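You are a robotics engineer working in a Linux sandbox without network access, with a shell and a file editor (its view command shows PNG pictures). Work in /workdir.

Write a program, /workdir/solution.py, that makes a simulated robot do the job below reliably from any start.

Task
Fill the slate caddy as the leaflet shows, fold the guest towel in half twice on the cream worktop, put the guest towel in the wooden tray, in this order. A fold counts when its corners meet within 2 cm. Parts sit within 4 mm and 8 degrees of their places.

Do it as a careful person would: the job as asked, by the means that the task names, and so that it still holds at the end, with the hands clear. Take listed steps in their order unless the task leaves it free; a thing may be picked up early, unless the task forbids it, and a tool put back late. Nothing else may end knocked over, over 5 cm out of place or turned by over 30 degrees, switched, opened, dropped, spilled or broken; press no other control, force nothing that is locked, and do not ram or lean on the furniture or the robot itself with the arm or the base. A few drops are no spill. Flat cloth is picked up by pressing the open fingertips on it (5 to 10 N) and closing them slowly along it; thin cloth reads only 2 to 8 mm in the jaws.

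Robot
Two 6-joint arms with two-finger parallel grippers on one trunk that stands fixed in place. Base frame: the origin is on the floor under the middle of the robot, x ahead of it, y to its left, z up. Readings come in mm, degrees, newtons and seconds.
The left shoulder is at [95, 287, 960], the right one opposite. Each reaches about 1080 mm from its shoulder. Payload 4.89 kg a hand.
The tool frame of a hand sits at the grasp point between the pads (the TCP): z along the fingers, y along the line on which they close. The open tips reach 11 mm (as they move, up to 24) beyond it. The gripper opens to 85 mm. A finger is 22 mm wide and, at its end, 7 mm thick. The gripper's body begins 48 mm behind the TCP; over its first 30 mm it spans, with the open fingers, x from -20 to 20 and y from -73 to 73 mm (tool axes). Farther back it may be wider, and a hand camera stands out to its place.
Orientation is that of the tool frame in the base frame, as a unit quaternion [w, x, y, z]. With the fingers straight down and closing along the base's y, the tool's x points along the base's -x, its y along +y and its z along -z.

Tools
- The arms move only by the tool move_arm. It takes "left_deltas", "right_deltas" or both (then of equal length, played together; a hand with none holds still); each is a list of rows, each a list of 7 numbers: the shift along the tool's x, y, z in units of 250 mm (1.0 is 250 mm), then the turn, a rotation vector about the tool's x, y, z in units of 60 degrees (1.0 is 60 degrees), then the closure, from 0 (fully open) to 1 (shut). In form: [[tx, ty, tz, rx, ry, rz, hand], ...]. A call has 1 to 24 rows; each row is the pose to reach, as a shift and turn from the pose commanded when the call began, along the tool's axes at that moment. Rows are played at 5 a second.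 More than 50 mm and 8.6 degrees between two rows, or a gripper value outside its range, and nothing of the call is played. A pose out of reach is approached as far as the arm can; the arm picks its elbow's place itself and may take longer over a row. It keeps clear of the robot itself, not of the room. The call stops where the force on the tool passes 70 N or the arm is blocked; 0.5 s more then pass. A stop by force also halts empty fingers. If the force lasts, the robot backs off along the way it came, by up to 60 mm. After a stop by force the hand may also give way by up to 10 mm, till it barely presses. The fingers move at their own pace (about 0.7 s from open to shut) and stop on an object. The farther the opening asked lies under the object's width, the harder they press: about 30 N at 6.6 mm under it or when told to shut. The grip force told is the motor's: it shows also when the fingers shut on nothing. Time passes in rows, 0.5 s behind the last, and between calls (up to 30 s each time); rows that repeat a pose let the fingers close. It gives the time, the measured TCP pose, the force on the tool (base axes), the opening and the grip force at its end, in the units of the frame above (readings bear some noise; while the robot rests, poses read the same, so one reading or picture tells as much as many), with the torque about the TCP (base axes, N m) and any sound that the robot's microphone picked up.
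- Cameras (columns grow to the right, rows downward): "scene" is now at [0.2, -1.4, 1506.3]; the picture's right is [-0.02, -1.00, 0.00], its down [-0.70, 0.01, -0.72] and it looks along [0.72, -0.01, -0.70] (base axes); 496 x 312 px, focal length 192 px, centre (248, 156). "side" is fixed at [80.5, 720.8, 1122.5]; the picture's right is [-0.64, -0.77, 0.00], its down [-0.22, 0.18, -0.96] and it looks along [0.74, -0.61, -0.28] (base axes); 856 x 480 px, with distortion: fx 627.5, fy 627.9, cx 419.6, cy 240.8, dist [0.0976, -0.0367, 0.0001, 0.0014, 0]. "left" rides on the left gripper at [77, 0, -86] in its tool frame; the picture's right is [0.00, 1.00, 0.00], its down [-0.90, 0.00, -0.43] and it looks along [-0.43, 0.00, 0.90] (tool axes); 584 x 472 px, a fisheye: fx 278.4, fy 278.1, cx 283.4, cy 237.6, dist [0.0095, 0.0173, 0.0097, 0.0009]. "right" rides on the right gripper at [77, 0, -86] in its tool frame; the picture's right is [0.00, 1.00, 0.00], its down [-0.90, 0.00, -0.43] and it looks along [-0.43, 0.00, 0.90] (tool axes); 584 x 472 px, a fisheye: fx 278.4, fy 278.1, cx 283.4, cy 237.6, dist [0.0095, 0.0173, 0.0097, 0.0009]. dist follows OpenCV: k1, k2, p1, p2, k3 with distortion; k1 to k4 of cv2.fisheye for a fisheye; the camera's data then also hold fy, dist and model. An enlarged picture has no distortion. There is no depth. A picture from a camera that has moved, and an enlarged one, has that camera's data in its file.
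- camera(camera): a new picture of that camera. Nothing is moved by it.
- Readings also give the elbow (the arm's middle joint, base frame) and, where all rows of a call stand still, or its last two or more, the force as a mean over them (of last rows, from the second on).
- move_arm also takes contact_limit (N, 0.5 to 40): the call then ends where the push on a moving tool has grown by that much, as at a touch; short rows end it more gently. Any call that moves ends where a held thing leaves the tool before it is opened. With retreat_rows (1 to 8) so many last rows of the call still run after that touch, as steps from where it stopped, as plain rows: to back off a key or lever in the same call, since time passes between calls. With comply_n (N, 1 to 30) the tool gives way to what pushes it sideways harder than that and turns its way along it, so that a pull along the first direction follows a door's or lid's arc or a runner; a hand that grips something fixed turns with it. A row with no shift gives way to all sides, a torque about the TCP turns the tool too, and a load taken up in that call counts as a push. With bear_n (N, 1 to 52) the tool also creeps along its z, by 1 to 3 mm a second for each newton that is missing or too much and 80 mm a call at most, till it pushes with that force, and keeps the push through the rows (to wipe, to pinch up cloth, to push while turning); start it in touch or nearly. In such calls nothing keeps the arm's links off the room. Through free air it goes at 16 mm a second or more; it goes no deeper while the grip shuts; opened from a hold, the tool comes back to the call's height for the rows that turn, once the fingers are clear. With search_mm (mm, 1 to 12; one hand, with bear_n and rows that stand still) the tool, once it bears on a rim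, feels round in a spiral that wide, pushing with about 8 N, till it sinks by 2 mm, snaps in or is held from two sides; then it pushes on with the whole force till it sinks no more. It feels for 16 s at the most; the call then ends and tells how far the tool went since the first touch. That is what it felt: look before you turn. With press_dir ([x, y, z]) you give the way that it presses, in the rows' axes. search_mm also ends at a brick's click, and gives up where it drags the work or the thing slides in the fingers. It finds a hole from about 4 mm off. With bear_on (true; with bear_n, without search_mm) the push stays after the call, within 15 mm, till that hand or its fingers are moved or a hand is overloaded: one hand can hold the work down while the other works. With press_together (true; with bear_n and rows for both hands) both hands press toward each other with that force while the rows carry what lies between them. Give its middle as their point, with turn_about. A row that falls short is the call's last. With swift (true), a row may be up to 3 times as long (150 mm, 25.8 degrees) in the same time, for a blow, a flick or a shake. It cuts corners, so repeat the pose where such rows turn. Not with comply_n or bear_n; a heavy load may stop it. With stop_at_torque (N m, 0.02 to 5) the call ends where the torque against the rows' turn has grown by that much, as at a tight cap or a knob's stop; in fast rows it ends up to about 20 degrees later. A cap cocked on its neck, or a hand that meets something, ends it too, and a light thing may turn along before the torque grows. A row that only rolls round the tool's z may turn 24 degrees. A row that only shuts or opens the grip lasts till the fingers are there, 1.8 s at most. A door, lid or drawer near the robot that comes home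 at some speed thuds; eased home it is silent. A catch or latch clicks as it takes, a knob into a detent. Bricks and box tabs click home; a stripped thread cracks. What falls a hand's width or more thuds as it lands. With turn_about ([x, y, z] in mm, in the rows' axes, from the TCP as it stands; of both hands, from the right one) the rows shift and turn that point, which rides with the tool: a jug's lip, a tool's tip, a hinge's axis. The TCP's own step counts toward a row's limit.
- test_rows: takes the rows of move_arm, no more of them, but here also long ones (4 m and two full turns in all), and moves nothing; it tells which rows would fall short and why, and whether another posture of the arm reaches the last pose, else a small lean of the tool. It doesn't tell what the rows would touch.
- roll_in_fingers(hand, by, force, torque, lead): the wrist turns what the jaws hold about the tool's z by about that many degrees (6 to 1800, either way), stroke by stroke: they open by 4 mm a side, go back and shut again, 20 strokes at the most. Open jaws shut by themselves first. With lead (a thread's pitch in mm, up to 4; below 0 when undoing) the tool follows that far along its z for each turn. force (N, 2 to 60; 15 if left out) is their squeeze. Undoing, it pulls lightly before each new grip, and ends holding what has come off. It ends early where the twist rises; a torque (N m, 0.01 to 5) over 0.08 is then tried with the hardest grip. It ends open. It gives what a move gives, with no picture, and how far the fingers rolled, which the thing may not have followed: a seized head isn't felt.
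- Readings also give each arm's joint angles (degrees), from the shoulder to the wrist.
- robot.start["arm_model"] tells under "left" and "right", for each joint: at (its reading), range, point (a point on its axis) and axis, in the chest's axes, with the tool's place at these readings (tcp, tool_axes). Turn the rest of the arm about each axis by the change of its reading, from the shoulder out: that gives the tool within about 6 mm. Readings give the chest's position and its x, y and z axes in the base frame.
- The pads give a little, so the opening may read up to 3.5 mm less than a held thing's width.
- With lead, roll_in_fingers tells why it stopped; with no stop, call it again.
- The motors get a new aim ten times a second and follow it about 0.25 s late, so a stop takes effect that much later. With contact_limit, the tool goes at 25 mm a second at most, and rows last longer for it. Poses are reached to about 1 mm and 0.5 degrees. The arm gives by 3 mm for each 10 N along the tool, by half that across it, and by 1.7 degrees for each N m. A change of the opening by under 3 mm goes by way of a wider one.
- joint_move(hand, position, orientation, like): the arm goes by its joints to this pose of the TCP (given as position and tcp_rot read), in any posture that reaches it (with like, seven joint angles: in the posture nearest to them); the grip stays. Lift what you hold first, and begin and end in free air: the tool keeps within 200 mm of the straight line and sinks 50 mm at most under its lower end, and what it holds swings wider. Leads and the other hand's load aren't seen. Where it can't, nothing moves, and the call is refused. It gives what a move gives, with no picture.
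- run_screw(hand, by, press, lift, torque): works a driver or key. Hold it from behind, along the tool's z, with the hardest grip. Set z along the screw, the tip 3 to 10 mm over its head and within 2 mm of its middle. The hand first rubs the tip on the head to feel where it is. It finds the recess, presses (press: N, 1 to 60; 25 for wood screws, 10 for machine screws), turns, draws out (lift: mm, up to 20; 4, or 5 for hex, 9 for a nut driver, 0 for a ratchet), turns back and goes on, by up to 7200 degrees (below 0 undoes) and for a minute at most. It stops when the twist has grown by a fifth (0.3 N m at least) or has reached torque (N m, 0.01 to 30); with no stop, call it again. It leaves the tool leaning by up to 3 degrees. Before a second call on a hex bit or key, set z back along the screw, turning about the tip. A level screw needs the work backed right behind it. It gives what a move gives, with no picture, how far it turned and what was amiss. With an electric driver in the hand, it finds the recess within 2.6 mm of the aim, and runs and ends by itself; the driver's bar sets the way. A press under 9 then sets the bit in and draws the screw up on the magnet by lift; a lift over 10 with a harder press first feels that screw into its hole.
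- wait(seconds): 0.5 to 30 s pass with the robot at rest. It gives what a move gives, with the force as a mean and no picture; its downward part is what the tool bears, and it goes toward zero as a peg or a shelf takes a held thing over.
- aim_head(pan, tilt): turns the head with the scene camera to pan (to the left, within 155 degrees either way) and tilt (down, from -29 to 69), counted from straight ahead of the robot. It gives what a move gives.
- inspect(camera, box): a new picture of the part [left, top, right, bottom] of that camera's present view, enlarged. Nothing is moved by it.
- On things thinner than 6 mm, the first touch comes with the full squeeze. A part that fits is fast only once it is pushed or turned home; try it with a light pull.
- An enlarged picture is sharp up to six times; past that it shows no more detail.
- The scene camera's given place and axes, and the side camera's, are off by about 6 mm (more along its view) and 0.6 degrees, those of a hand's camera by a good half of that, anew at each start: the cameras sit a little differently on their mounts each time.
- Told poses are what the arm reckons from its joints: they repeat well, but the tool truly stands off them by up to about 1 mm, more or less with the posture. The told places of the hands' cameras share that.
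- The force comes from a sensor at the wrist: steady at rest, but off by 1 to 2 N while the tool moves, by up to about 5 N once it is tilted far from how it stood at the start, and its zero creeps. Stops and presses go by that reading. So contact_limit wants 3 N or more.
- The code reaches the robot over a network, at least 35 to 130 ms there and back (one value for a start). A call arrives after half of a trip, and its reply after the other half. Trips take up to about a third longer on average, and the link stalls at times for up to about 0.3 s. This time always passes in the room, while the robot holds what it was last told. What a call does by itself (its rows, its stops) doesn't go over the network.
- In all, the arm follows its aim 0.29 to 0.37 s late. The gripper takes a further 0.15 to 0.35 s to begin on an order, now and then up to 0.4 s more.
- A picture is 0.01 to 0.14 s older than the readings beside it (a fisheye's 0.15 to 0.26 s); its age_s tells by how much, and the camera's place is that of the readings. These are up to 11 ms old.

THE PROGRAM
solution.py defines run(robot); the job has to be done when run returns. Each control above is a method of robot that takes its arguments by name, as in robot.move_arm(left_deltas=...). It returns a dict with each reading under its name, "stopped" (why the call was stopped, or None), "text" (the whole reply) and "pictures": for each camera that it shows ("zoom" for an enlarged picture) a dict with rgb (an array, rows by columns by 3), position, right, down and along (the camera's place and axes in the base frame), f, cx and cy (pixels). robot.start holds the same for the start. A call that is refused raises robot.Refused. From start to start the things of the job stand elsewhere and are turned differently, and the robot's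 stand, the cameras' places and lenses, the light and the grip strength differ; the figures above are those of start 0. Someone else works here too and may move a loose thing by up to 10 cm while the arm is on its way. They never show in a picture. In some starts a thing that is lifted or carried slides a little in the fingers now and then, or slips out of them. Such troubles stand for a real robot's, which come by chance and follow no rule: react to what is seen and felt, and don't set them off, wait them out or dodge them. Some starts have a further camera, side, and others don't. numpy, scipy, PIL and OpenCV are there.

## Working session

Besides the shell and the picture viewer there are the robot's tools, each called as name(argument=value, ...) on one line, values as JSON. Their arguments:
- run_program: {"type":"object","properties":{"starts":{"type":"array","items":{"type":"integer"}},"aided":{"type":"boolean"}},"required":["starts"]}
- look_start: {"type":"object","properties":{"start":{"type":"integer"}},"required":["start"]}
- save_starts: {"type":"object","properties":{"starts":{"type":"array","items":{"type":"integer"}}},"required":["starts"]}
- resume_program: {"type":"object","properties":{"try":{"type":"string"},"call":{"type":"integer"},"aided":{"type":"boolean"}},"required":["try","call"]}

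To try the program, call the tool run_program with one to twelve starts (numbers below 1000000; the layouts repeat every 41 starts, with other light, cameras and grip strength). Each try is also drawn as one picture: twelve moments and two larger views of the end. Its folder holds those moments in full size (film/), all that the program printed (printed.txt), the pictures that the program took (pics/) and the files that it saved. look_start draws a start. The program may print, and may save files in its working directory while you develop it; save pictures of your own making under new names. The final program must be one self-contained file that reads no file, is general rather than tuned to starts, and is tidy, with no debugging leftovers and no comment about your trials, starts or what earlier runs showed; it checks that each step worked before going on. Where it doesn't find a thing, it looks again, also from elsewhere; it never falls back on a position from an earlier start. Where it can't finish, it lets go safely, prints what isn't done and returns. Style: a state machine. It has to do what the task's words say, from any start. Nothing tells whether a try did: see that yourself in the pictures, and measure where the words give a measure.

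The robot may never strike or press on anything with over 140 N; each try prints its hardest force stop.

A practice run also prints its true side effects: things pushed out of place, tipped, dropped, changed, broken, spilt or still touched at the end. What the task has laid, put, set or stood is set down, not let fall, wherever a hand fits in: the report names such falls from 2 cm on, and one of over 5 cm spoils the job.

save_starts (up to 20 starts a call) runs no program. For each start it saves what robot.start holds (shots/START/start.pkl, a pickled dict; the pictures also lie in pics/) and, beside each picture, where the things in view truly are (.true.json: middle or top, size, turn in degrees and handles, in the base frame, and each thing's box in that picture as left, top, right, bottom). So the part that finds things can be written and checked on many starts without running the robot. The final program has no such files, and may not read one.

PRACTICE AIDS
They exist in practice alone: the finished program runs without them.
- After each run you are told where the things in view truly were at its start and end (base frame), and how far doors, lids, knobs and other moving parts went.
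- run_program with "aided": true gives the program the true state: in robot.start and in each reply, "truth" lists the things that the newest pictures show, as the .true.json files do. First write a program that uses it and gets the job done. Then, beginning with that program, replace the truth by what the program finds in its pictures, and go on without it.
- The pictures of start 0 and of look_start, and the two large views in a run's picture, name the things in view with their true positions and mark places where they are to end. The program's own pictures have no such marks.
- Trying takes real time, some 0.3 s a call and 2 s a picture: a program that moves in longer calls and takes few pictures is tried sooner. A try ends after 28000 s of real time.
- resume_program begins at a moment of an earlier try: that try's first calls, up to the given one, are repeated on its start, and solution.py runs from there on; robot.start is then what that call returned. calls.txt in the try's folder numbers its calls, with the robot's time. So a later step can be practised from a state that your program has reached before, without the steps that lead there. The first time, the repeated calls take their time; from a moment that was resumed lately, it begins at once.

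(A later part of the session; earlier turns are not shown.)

```bash
cd /workdir; cat dev/mk.sh dev/final.sh; wc -l dev/*.py
```

```text
#!/bin/bash
# mk.sh runner [extra...]: development build
cd /workdir/dev; cat a_base.py b_view.py c_shapes.py d_find.py f_grip.py g_caddy.py $(ls h_*.py i_*.py 2>/dev/null) x_log.py "$@" > ../solution.py; python3 -m py_compile ../solution.py && wc -l ../solution.py
#!/bin/bash
# final.sh [out]: the finished program
cd /workdir/dev; out=${1:-../solution.py}
cat head.txt a_base.py b_view.py c_shapes.py d_find.py f_grip.py g_caddy.py h_cloth.py h_spread.py i_fold.py i_job.py | grep -v '#dev$' > $out
python3 -m py_compile $out && python3 lint.py $out
   292 dev/a_base.py
   144 dev/b_view.py
   404 dev/c_shapes.py
   231 dev/d_find.py
    27 dev/e1.py
    16 dev/e10.py
    16 dev/e11.py
    34 dev/e12.py
     9 dev/e13.py
    21 dev/e14.py
    15 dev/e15.py
    28 dev/e2.py
    58 dev/e3.py
    31 dev/e4.py
    47 dev/e5.py
    18 dev/e6.py
    71 dev/e7.py
    23 dev/e8.py
    24 dev/e9.py
     4 dev/ed.py
   135 dev/f_grip.py
    17 dev/folds.py
   566 dev/g_caddy.py
   163 dev/h_cloth.py
   443 dev/h_spread.py
    20 dev/hang.py
    20 dev/heaps.py
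   246 dev/i_fold.py
    64 dev/i_job.py
     8 dev/ld.py
    11 dev/lib.py
    53 dev/lint.py
    17 dev/mont.py
     6 dev/r_all.py
     6 dev/r_caddy.py
    42 dev/r_clear.py
    23 dev/r_drop.py
    14 dev/r_err.py
    65 dev/r_exp.py
    21 dev/r_hold.py
    14 dev/r_one.py
     7 dev/r_pick.py
    12 dev/r_probe.py
    20 dev/r_reject.py
    10 dev/r_survey.py
     7 dev/r_towel.py
    25 dev/r_tray.py
    33 dev/s1.py
    12 dev/summ.py
    19 dev/t_find.py
    25 dev/t_kin.py
    13 dev/tags.py
    23 dev/tcal.py
    19 dev/v_scan.py
    29 dev/vv.py
    77 dev/x0.py
    44 dev/x_dev.py
    23 dev/x_fold.py
    93 dev/x_log.py
  3958 total
0:(820,-335) g504 p383; 1:(770,-435) g363 p589; 2:(820,-335) g435 p556; 3:(770,-435) g365 p494; 4:(770,-335) g430 p616; 5:(770,-285) g368 p505; 6:(820,-335) g477 p423; 7:(770,-285) g457 p379; 8:(770,-335) g388 p403; 9:(770,-335) g434 p557; 10:(770,-335) g384 p601; 11:(820,-435) g406 p598; 12:(820,-335) g394 p567; 13:(770,-235) g453 p335; 14:(770,-435) g393 p547; 15:(770,-435) g377 p597; 16:(770,-235) g424 p601; 17:(770,-235) g369 p524; 18:(770,-435) g421 p574; 19:(770,-385) g367 p589; 20:(770,-435) g494 p449; 21:(820,-335) g421 p590; 22:(770,-435) g396 p637; 23:(770,-235) g453 p613; 24:(770,-435) g383 p549; 25:(770,-435) g471 p348; 26:(770,-435) g392 p526; 27:(770,-435) g515 p403; 28:(770,-335) g374 p564; 29:(770,-435) g410 p520; 30:(770,-435) g446 p643; 31:(770,-435) g469 p311; 32:(770,-435) g482 p443; 33:(820,-385) g498 p360; 34:(770,-235) g499 p378; 35:(770,-335) g485 p375; 36:(770,-285) g398 p530; 37:(770,-435) g510 p386; 38:(770,-435) g388 p583; 39:(770,-435) g375 p512; 40:(770,-285) g395 p645
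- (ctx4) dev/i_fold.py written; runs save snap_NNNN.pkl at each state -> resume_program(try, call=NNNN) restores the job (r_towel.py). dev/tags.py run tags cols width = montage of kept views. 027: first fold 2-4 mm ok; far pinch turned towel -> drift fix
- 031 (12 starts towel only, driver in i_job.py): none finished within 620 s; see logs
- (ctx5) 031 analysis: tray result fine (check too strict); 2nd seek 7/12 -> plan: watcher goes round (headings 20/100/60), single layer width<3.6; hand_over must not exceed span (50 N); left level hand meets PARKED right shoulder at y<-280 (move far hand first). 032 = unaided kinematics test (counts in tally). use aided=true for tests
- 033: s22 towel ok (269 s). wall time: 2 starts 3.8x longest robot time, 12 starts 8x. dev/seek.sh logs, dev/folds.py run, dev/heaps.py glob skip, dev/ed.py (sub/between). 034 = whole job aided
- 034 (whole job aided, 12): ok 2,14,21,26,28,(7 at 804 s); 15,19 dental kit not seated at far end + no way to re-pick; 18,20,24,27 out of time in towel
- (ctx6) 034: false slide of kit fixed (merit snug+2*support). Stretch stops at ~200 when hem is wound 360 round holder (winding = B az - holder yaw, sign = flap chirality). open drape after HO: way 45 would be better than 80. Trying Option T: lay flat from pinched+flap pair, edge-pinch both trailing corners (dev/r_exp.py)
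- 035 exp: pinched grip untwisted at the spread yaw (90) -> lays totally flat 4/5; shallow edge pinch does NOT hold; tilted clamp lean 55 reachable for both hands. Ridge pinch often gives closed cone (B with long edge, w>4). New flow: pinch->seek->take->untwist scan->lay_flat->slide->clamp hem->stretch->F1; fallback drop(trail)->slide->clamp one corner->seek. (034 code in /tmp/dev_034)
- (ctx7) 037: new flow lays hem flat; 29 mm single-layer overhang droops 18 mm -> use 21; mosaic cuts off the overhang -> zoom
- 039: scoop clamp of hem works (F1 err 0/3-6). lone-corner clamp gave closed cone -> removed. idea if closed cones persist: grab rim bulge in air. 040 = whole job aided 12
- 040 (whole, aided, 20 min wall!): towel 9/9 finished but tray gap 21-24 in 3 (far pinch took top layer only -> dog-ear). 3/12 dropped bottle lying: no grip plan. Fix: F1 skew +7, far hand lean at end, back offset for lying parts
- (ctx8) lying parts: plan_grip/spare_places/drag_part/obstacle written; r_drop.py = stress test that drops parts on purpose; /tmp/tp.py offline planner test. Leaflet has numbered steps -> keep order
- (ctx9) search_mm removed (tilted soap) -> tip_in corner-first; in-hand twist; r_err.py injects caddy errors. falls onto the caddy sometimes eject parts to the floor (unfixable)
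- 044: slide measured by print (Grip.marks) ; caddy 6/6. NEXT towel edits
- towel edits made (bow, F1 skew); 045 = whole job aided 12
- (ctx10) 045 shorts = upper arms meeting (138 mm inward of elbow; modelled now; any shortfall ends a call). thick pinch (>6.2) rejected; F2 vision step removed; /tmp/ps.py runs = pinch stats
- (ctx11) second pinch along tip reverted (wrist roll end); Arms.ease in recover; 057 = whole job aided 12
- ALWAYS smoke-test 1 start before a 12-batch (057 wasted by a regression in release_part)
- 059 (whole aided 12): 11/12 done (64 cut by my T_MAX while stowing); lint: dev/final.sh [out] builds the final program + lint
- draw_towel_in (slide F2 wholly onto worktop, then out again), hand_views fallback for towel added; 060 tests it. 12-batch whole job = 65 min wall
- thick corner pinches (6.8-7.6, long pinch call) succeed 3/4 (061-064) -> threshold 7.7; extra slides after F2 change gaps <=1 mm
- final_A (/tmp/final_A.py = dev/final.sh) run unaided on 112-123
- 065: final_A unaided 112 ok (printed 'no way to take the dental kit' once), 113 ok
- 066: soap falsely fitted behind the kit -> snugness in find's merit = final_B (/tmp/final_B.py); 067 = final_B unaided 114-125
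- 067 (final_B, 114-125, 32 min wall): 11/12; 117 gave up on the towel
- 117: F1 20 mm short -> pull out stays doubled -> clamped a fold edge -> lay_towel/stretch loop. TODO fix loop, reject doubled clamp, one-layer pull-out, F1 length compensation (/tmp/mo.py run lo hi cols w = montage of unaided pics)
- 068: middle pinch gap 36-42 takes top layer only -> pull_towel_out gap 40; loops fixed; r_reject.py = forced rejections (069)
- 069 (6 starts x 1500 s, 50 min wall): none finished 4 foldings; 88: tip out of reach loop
```

```bash
cd /workdir; cat dev/i_job.py dev/r_all.py
```

```text
# ----------------------------------------------------------------------------
# The state machine
# ----------------------------------------------------------------------------

# How often a state may be entered before the job is given up; 30 times if it is not listed.
MOST_VISITS = {"survey": 4, "take_stock": 15, "examine_towel": 90, "pick_towel": 80, "seek_flap": 60, "take_flap": 45,
               "drop_towel": 45, "slide_hem": 45, "lay_towel": 9, "check_fold": 40, "carry_towel": 8, "check_caddy": 6,
               "recover": 15}


class Job(Folding):
    """Each state is a method that does one step, checks it and returns the next state."""

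    last_failed, stuck = None, False

    def run(self):
        state, visits = self.survey, Counter()
        state = S.first(self, state) #dev
        while state:
            name = state.__name__
            if S.enter(self, name): return #dev
            visits[name] += 1
            if visits[name] > MOST_VISITS.get(name, 30):
                self.give_up()
                return
            try:
                state = state()
            except Exception as trouble:
                note('EXC',traceback.format_exc()[-500:]) #dev
                print(f"{name}: {trouble}")
                self.stuck = name == self.last_failed and not self.stuck
                self.last_failed, state = name, self.recover

    def recover(self):
        """Goes on after a state has failed. If the same one failed last time, the towel is laid out anew."""
        for hand in HANDS:
            self.arms.resync(hand)
            self.arms.ease(hand)
        if not self.surveyed:
            return self.survey
        if self.part:
            return self.recover_part
        state = self.put_towel_down()
        return self.pull_towel_out if state == self.examine_towel and self.stuck and not self.stowed else state

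    def give_up(self):
        """Puts down what is held, takes the hands away and tells what is not done."""
        try:
            if self.part and self.grip and self.arms.aim[FILLER].gap == 0 and self.holding():
                self.set_part_down()
            elif self.surveyed and self.put_towel_down() == self.drop_towel:
                self.drop_towel()
            self.park()
        except Exception as trouble:
            print(f"The hands could not be cleared: {trouble}")
        undone = [f"the {part.name} is not in the caddy" for part in self.parts if part not in self.seated]
        undone += ["the towel is not folded twice"] * (self.folds < 2) + ["the towel is not in the tray"] * (not self.stowed)
        print("Not done: " + ("; ".join(undone) or "the last check of the caddy") + ".")


def run(robot):
    Job(robot).run()

STOP=(); T_MAX=1300
def run(robot):
    global S
    S=Spy(robot); J=Job(S); S.job=J
    J.run(); note('end',time.time()-S.t0)
```

```bash
cd /workdir; cat dev/h_spread.py
```

```text
# ----------------------------------------------------------------------------
# States: picking the towel up and taking its next corner in the air
# ----------------------------------------------------------------------------

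HANG_Z = 1255.0
WATCH_WAYS, WATCH_HEIGHTS = (10.0, 42.0, 74.0, 105.0), (HANG_Z - 90, HANG_Z - 220)
ONE_LAYER_PINCHED, TWO_LAYERS = 7.7, 7.0
PINCH_REACH, RIGHTMOST_FOLD = 1030.0, -185.0
OTHER = {"left": "right", "right": "left"}


class Hanging(Filling):
    """One hand lets the towel hang from a corner, and the other takes the next corner along the short edge."""

    holder, flap = "right", None
    tried_spots, misses, hangs = (), 0, 0

    @property
    def front(self):
        return self.worktop.front

    @property
    def free_strip(self):
        """The right and the left bound of the bare worktop between the tray and the caddy."""
        corners = np.array([(-0.5, -0.5, 0), (-0.5, 0.5, 0), (0.5, -0.5, 0), (0.5, 0.5, 0)])
        return (self.tray.world(corners * self.tray.size)[:, 1].max(),
                self.caddy.world(corners * self.caddy.size)[:, 1].min())

    @property
    def fold_y(self):
        right, left = self.free_strip
        return min(max(right + TOWEL_WIDTH / 2 + 45, RIGHTMOST_FOLD), (right + left) / 2)

    def has_cloth(self, *hands):
        return all(self.arms.aim[hand].gap == 0 and self.arms.width(hand) > 1.2 for hand in hands)

    def move(self, goals, **options):
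        stopped = self.arms.move(goals, **options)
        if stopped:
            raise Trouble(stopped)

    def set_gap(self, gap, *hands):
        self.arms.move({hand: self.arms.aim[hand].but(gap=gap) for hand in hands})

    def release(self, *hands):
        """Opens the hands and parks them; if the arms are close, they first step apart."""
        aim = self.arms.aim
        self.set_gap(46, *hands)
        if clearance(aim["left"], aim["right"]) < 30:
            steps = {hand: aim[hand].moved([0, -60 * INWARD[hand], 0]).lifted(max(aim[hand].p[2], 860)) for hand in hands}
            self.move({hand: within_reach(hand, step) for hand, step in steps.items()}, step=25)
        self.park(*hands)

    def pinch(self, hand, pose, press, rows, drift=0.0):
        """Presses the open fingers on the cloth under the pose and shuts them along it; a drift keeps one in place."""
        arms = self.arms
        arms.move({hand: pose.lifted(TABLE_Z + 8)}, contact_limit=4)
        arms.move({hand: arms.aim[hand].moved(drift).but(gap=0)}, rows=rows, bear_n=press,
                  press_dir=(arms.aim[hand].R.T @ -UP).tolist())
        S.st('pinch') #dev

    def plan_pinch(self, spot, closing, gap):
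        """The nearer hand and its pose over this spot of cloth, to close along this way; None if it has no room there."""
        hand = "right" if dist(spot, ARM_BASE["right"][:2]) < 50 + dist(spot, ARM_BASE["left"][:2]) else "left"
        if spot[0] < self.front + 10 or dist(spot, ARM_BASE[hand][:2]) > PINCH_REACH:
            return None
        pose = within_reach(hand, Pose(at(spot, TABLE_Z + 10), unwound(hand, spot, bearing(closing) - 90, 180), gap=gap))
        in_tray = np.all(np.abs(self.tray.own(pose.p)[:2]) < self.tray.size[:2] / 2 - 45)
        things = self.things(self.tray) if in_tray else self.things()
        points = hand_points(pose.lifted(TABLE_Z + 24))
        return (hand, pose.lifted(805)) if all(thing.room(points).min() > 3 for thing in things) else None

    def plan_tip(self, tip):
        return self.plan_pinch((tip.p + 14 * tip.inward)[:2], across(tip.inward), 50)

    def pinch_up(self, hand, pose, thickest=FULL_OPENING):
        """Pinches the cloth under the pose and lifts it a little. Returns whether it is held, and no thicker than this."""
        now = self.arms.aim[hand]
        nearest = pose.but(yaw=now.yaw + wrap(pose.yaw - now.yaw, 180))
        pose = nearest if abs(nearest.yaw - outward(hand, pose.p)) < 125 else pose
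        self.move({hand: [pose.lifted(850), pose]})
        self.pinch(hand, pose, 7, 3)
        if self.arms.width(hand) < thickest:
            self.arms.move({hand: self.arms.aim[hand].moved(UP * 40)}, step=20)
        note('lifted w',self.arms.width(hand)) #dev
        if not self.has_cloth(hand) or self.arms.width(hand) > thickest:
            self.arms.move({hand: self.arms.aim[hand].moved(UP * 10)})
            self.set_gap(pose.gap, hand)
            return False
        self.take_up(hand)
        return True

    def take_up(self, hand):
        """Notes that this hand has begun to lift the towel."""
        self.holder, self.folds, self.stowed, self.tried_spots, self.misses = hand, 0, False, (), 0

    def was_tried(self, spot):
        return any(dist(spot[:2], other[:2]) < 30 for other in self.tried_spots)

    def pick_towel(self):
        """Pinches the towel at a sharp, free tip that is far from its bulk and in easy reach.

        Every third time it takes another tip, since the same tip tends to give the same drape again.
        """
        view = self.overlook()
        outline = lying_outline(view, TABLE_Z + 10)
        S.keep('heap',view); S.tw('heap') #dev
        tips = [outline.tip(index, 30) for index in outline.tips(30, 135)]
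        tips = [tip for tip in tips if self.plan_tip(tip) and not self.was_tried(tip.p)]
        if not tips:
            return self.pull_towel_out
        bulk = outline.points.mean(axis=0)
        tips.sort(key=lambda tip: max(tip.angle, 85) + dist(tip.p, ARM_BASE["right"]) / 4 - dist(tip.p, bulk))
        tip = tips[1] if self.hangs % 3 == 2 and len(tips) > 1 and not self.tried_spots else tips[0]
        hand, pose = self.plan_tip(tip)
        self.travel({hand: within_reach(hand, pose.lifted(880))})
        view = self.eyes.hand(hand)
        outline = lying_outline(view, TABLE_Z + 10)
        S.keep('heap close',view) #dev
        close = min((outline.tip(index, 30) for index in outline.tips(30, 150)),
                    key=lambda other: dist(other.p, tip.p), default=None)
        note('tip',tip.p,tip.angle,close and (close.p,close.angle),'nearest true',min(dist(c[:2],(close or tip).p[:2]) for c in S.own())) #dev
        self.tried_spots += (tip.p,)
        plan = close and dist(close.p, tip.p) < 35 and self.plan_tip(close)
        return self.raise_towel if plan and plan[0] == hand and self.pinch_up(*plan, ONE_LAYER_PINCHED) else self.pick_towel

    def pull_towel_out(self):
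        """Seeks a towel that is out of sight, badly folded or has no free corner, and takes it by its middle.

        A narrow pinch takes only the top layer, so that the folds fall open.
        """
        self.folds = 0
        view = next(filter(shows_towel, chain([self.overlook()], self.hand_views())), None)
        if view is None:
            raise Trouble("the towel is nowhere to be seen")
        self.park()
        flat = lying_outline(view, TABLE_Z + 15).flat.astype(np.float32)
        S.keep('heap',view); S.tw('to pull out') #dev
        (x0, y0), (x1, y1) = flat.min(axis=0), flat.max(axis=0)
        spots = sorted(np.mgrid[max(x0, self.front + 25):x1:12, y0:y1:12].reshape(2, -1).T,
                       key=lambda spot: -cv2.pointPolygonTest(flat, spot.tolist(), True))
        for spot in spots[:60]:
            plan = self.plan_pinch(spot, heading(90), 40)
            if plan and not self.was_tried(spot):
                hand, pose = plan
                self.tried_spots += (spot,)
                self.travel({hand: within_reach(hand, pose.lifted(880))})
                return self.drop_towel if self.pinch_up(hand, pose) else self.pull_towel_out
        self.tried_spots = ()
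        raise Trouble("the towel cannot be pinched where it lies")

    def hanging_pose(self, hand, yaw):
        right, left = self.free_strip
        p = np.array([self.front + 75, min(left - 90, 20 if hand == "left" else max(right + 60, -150)), HANG_Z])
        return within_reach(hand, Pose(p, outward(hand, p), gap=0)).but(yaw=yaw)

    def raise_towel(self):
        hand, now = self.holder, self.arms.aim[self.holder]
        top = self.hanging_pose(hand, now.yaw)
        self.move({hand: [within_reach(hand, now.toward(top, 0.5).lifted(1030)), top]}, step=35)
        self.hangs += 1
        return self.seek_flap

    def go_round(self, pose, **options):
        """Takes the free hand to the pose on an arc round the hanging towel."""
        free, axis = OTHER[self.holder], self.arms.aim[self.holder].p[:2]
        now = self.arms.aim[free]
        steps = int(abs(pose.yaw - now.yaw) / 36) + 1
        way = [now.toward(pose, k / steps) for k in range(1, steps)]
        way = [step.but(p=at(axis + 200 * unit(step.p[:2] - axis), step.p[2])) for step in way]
        self.move({free: way + [pose]}, **options)

    def watch_corners(self, way, z):
        """Looks level at the hanging towel. Returns the camera's place and the side corners, once they are at rest."""
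        free, top = OTHER[self.holder], self.arms.aim[self.holder].p
        ahead = heading(way * INWARD[free])
        self.go_round(Pose(at(top[:2] - 190 * ahead, z), way * INWARD[free], 68 * ahead), hold=2)
        before = []
        for _ in range(4):
            view = self.eyes.hand(free)
            corners = side_corners(hanging_outline(view, top), top)
            S.keep('hang',view); S.nb(self,view,corners,way) #dev
            if not corners or any(dist(a.p, b.p) < 4 for a in corners for b in before):
                break
            before = corners
            self.arms.wait(0.5)
        return view.origin, corners

    def sight_flap(self, first_way, deepest):
        """Goes round the towel till views from two heights show the corner next to the held one, and returns it."""
        top = self.arms.aim[self.holder].p
        for way in sorted(WATCH_WAYS, key=lambda way: abs(way - first_way)):
            first, second = sorted(WATCH_HEIGHTS, key=lambda z: abs(z - self.arms.aim[OTHER[self.holder]].p[2]))
            eye, corners = self.watch_corners(way, first)
            if corners:
                other_eye, others = self.watch_corners(way, second)
                flaps = [Flap((eye, other_eye), (a, b)) for a in corners for b in others]
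                for f in flaps: note('   flap',f.p-top,'d',dist(f.p,top),'doubt',f.doubt,'dir',bearing(f.edge),'slope',np.degrees(np.arcsin(f.edge[2])),'err',S.near(f.p)) #dev
                flaps = [flap for flap in flaps if flap.fits_under(top, deepest)]
                if flaps:
                    return max(flaps, key=lambda flap: flap.p[2])
        return None

    def flap_pose(self, flap):
        """The free hand's pose with its fingers round the flap, or None if the flap is turned too far from it."""
        free, direction = OTHER[self.holder], bearing(flap.edge)
        gap = np.interp(dist(flap.p[:2], self.arms.aim[self.holder].p[:2]), (50, 70), (32, 46))
        for way in sorted(np.arange(0, 106, 5) * INWARD[free], key=lambda way: abs(wrap(way - direction))):
            pose = Pose(flap.p + 12 * UP, way, 66 * heading(way), gap)
            pose = pose.backed(-2).moved(10 * pose.R[:, 1] * (pose.R[:, 1] @ flap.edge))
            poses = {free: pose.backed(100), self.holder: self.arms.aim[self.holder]}
            if abs(wrap(way - direction)) < 30 and reachable(free, pose) and clearance(**poses) > 15:
                return pose
        return None

    def turn_towel(self, turns):
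        """Turns the hanging towel gently by the first of these angles that the wrist allows, and returns that angle."""
        hand, now = self.holder, self.arms.aim[self.holder]
        angle = next(angle for angle in (*turns, 0.0) if reachable(hand, now.but(yaw=now.yaw + angle), spare=0.0))
        shares = (1 - np.cos(np.linspace(0, np.pi, min(int(abs(angle) / 4.5) + 4, 25))[1:])) / 2
        self.arms.play({hand: [now.but(yaw=now.yaw + share * angle) for share in shares]})
        return angle

    def seek_flap(self):
        """Turns the towel till the next corner stands out toward the free hand."""
        side, way, blanks = INWARD[OTHER[self.holder]], WATCH_WAYS[0], 0
        for _ in range(6):
            if blanks == 3 or not self.has_cloth(self.holder):
                break
            self.flap = self.sight_flap(way, 320 if blanks else 268)
            if self.flap is None:
                blanks += 1
                self.turn_towel((65.0, -150.0))
                way = side * self.arms.aim[OTHER[self.holder]].yaw
            elif self.flap_pose(self.flap):
                return self.take_flap
            else:
                direction = bearing(self.flap.edge)
                turns = [side * aim - direction + lap for aim in (25, 90) for lap in (-360, 0, 360)]
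                way = (side * (direction + self.turn_towel(sorted(turns, key=abs))) + 110) % 180 - 20
        return self.drop_towel

    def take_flap(self):
        """Closes the free hand on the flap, and makes sure that it holds no more than that."""
        free, pose = OTHER[self.holder], self.flap_pose(self.flap)
        self.go_round(pose.backed(90))
        self.move({free: pose}, step=30)
        self.set_gap(0, free)
        S.snap(); note('TAKE way',pose.yaw,'w',self.arms.width(free),'corner in tool',S.near(self.arms.aim[free].p,self.arms.aim[free].R)) #dev
        if not self.has_cloth(free) or self.arms.width(free) > TWO_LAYERS:
            self.move({free: [pose, pose.backed(100)]}, step=30)
            self.misses += 1
            if self.misses > 1:
                return self.drop_towel
            self.turn_towel((150.0, -150.0))
            return self.seek_flap
        self.holder = free
        return self.untwist_towel

    def drop_towel(self):
        """Draws the hanging towel in over the worktop's edge, so that its lowest corner trails flat, and lays it down."""
        arms = self.arms
        holding = [hand for hand in (self.holder, OTHER[self.holder]) if self.has_cloth(hand)][:1]
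        self.release(*(hand for hand in HANDS if hand not in holding))
        for hand in holding:
            self.holder, (right, left) = hand, self.free_strip
            first, last = (right + 130, left - 120) if hand == "right" else (left - 140, right + 110)

            def pose(x, y, z):
                return within_reach(hand, Pose([self.front + x, y, z], outward(hand, (self.front + x, y)), gap=0))

            lifted = within_reach(hand, arms.aim[hand].lifted(max(arms.aim[hand].p[2], 1000)))
            self.move({hand: [lifted, pose(-70, first, HANG_Z)]}, step=30, hold=6)
            top = arms.aim[hand].p
            view = self.eyes.zoom(top - 250 * UP, 900)
            length = np.clip(top[2] - hanging_outline(view, top).points[:, 2].min(), 260, 490)
            note('drop length',length,'true',top[2]-S.own()[:,2].min()); S.keep('drop',view) #dev
            height, pull = TABLE_Z + length - 125, 110 + 0.27 * length
            self.move({hand: [pose(-70, first, height), pose(pull, first, height),
                              pose(pull + 5, last, (height + 770) / 2), pose(180, last, 790)]}, step=25)
            self.set_gap(60, hand)
        self.folds = self.misses = 0
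        return self.examine_towel


# ----------------------------------------------------------------------------
# States: laying the towel flat and taking it up by a short edge
# ----------------------------------------------------------------------------

SPREAD_Z = 1190.0
HEM_OVERHANG = 22.0
ONE_LAYER_CLAMPED = 3.8


class Spreading(Hanging):
    """Corners are slid over the worktop's front edge, where the fingers can clamp them without rolling them."""

    hem = None

    def spread_pose(self, hand, p, twist=90.0):
        """The pose at which the hand holds its corner with the towel hanging across the robot's view."""
        middle = outward(hand, p)
        return within_reach(hand, Pose(p, np.clip(twist * INWARD[hand], middle - 162, middle + 162), gap=0))

    def abreast(self, span, x=60.0, z=SPREAD_Z, twist=90.0):
        """Both hands' poses so far apart, x beyond the worktop's edge; the twist is that of the older grip."""
        return {hand: self.spread_pose(hand, [self.front + x, self.fold_y - span / 2 * INWARD[hand], z],
                                       90.0 if hand == self.holder else twist) for hand in HANDS}

    @property
    def span(self):
        return dist(self.arms.aim["left"].p, self.arms.aim["right"].p)

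    def draw_taut(self, slack, twist=90.0):
        """Draws the held edge taut from this span on. Returns the towel's widths, from the top down."""
        self.move(self.abreast(slack, twist=twist), step=25, hold=3)
        for hand, span in zip(HANDS, (slack + 45, 370)):
            if self.arms.move({hand: self.abreast(span, twist=twist)[hand]}, contact_limit=3):
                break
        S.st('stretched %.0f'%self.span) #dev
        if not self.has_cloth(*HANDS):
            raise Trouble("the towel slipped from the fingers")
        self.move(self.abreast(self.span - 6, twist=twist), step=15, hold=5)
        top = np.array([self.front + 60, self.fold_y, SPREAD_Z])
        view = self.eyes.zoom(top - 150 * UP, 720)
        S.keep('spread',view); S.tw('spread'); note('true ears',[S.near(self.arms.aim[h].p,self.arms.aim[h].R) for h in HANDS]) #dev
        points = hanging_outline(view, top, heading(0)).points
        levels = [points[abs(SPREAD_Z - depth - points[:, 2]) < 8, 1] for depth in range(45, 350, 50)]
        note('widths',twist,[np.ptp(l) if len(l) else 0 for l in levels]) #dev
        return np.array([np.ptp(level) if len(level) else 0.0 for level in levels])

    def untwist_towel(self):
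        """Finds the twist of the older grip at which the towel hangs widest, and lays it down so."""
        widths = {}
        for twist in (90.0, 180.0, -90.0, -180.0):
            widths[twist] = self.draw_taut(175, twist)[2:].mean()
            if widths[twist] > 248:
                break
            self.move(self.abreast(165, twist=twist), step=25)
        else:
            twist = max(widths, key=widths.get)
            self.draw_taut(175, twist)
        return self.lay_flat(twist)

    def lay_flat(self, twist=90.0):
        """Draws the towel in over the worktop's edge with both hands and lets it go."""
        span = self.span
        self.move(self.abreast(span, -35, SPREAD_Z, twist), step=15, hold=5)
        way = [self.abreast(span, x, z, twist) for x, z in ((-35, 1060), (80, 1060), (265, 985), (305, 800))]
        self.move({hand: [poses[hand] for poses in way] for hand in HANDS}, step=22, hold=1)
        self.set_gap(50, *HANDS)
        self.misses = 0
        return self.examine_towel

    def see_front(self, y):
        """The outline of the towel near the worktop's front edge."""
        view = self.eyes.zoom(np.array([self.front + 90, y, TABLE_Z]), 620)
        S.keep('lying',view); S.tw('lying') #dev
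        return lying_outline(view, TABLE_Z + 3)

    def examine_towel(self):
        """Goes on from as far as the towel has been folded or laid out."""
        view = self.overlook()
        if not shows_towel(view):
            return self.pull_towel_out
        middle = lying_outline(view, TABLE_Z).points.mean(axis=0)
        if self.folds:
            return self.check_tray if self.tray.room(middle + 5 * UP) < 0 else self.check_fold
        corners = self.see_front(middle[1]).flat_corners()
        note('flat corners',[(c.p[:2],c.angle,bearing(c.inward),S.near(c.p)) for c in corners]) #dev
        for pair in permutations(corners, 2):
            if is_hem(*pair) and self.misses < 3:
                self.hem = {hand: corner.p[:2] for hand, corner in zip(HANDS, pair)}
                return self.slide_hem
        return self.pick_towel

    def slide(self, middle, away, goal, inset):
        """Presses open fingers on the cloth so far in from an edge's middle, and slides that to the goal, square."""
        spot = middle + inset * away
        hand = min(HANDS, key=lambda hand: dist(spot, ARM_BASE[hand][:2]))
        pose = within_reach(hand, Pose(at(spot, 795), bearing(away)))
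        self.travel({hand: pose})
        self.arms.move({hand: pose.lifted(TABLE_Z + 5)}, contact_limit=5)
        now, shift = self.arms.aim[hand], goal + (inset, 0) - spot
        self.move({hand: now.moved(at(shift + 4 * unit(shift), 0)).but(yaw=0)}, step=12, rows=3, hold=1, bear_n=6,
                  press_dir=(now.R.T @ -UP).tolist())
        S.st('slid') #dev
        self.move({hand: self.arms.aim[hand].moved(UP * 40)}, step=20)

    def overhang(self, seen):
        """How far a corner is beyond the worktop's edge; as it droops, it seems farther out than it is."""
        beyond = self.front - seen[0]
        return min(beyond, 0.8 * beyond)

    def slide_hem(self):
        """Slides the short edge over the worktop's edge, and checks that both corners overhang enough."""
        left, right = (np.array([self.front - self.overhang(p), p[1]]) for p in self.hem.values())
        self.misses += 1
        self.slide((left + right) / 2, across(unit(right - left)), np.array([self.front - HEM_OVERHANG, self.fold_y]), 80)
        self.park()
        outline = self.see_front(self.fold_y)
        corners = [outline.corner_near((self.front - 25, self.fold_y - TOWEL_WIDTH / 2 * INWARD[hand]), 40)
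                   for hand in HANDS]
        note('hem',[c and (c.p[:2],c.angle,self.overhang(c.p),S.near(c.p)) for c in corners]) #dev
        if None in corners or abs(dist(*(corner.p for corner in corners)) - TOWEL_WIDTH) > 14 or self.misses > 3:
            return self.examine_towel
        self.hem = {hand: corner.p[:2] for hand, corner in zip(HANDS, corners)}
        return self.clamp_hem if all(17 < self.overhang(p) < 30 for p in self.hem.values()) else self.slide_hem

    def reach_in(self, poses):
        """Brings open fingers from the front round what overhangs the worktop's edge."""
        before = {hand: within_reach(hand, pose.moved([-40, 0, 0])) for hand, pose in poses.items()}
        self.move({hand: [within_reach(hand, pose.lifted(880)), pose] for hand, pose in before.items()})
        if self.arms.move(poses, contact_limit=8):
            note('clamp touched',[self.arms.aim[h].p-p.p for h,p in poses.items()]) #dev
            self.move({hand: self.arms.aim[hand].moved([-3, 0, 0]) for hand in poses})

    def clamp_hem(self):
        """The lower fingers lift the drooping corners and stay there while the upper ones come down on them."""
        aim = self.arms.aim
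        self.travel({hand: READY[hand].but(gap=56) for hand in HANDS})
        self.reach_in({hand: Pose([self.front - max(3, self.overhang(p) - 18), p[1] + 14 * INWARD[hand], TABLE_Z + 12],
                                  90 * INWARD[hand], (55, 0), 56) for hand, p in self.hem.items()})
        self.move({hand: [aim[hand].moved(UP * 24), aim[hand].moved([-20, 0, 4]).but(gap=0)] for hand in HANDS},
                  rows=4, hold=4)
        S.snap(); S.st('clamp'); note('clamped',[S.near(aim[h].p,aim[h].R) for h in HANDS]) #dev
        if not self.has_cloth(*HANDS):
            return self.put_towel_down
        self.take_up("left")
        way = (((0, 0, 30), 52), ((50, 0, 120), 25), ((110, 0, 240), 0))
        self.move({hand: [within_reach(hand, aim[hand].moved(shift).but(lean=(lean, 0))) for shift, lean in way]
                   for hand in HANDS}, step=25)
        return self.stretch_towel

    def stretch_towel(self):
        """Checks that the towel hangs flat from its short edge; if not, it is taken anew by the opposite edge."""
        widths = self.draw_taut(220)
        doubled = min(map(self.arms.width, HANDS)) > ONE_LAYER_CLAMPED
        if doubled or self.span < 225 or np.abs(widths - TOWEL_WIDTH).max() > 16:
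            return self.lay_flat
        return self.lay_towel
```

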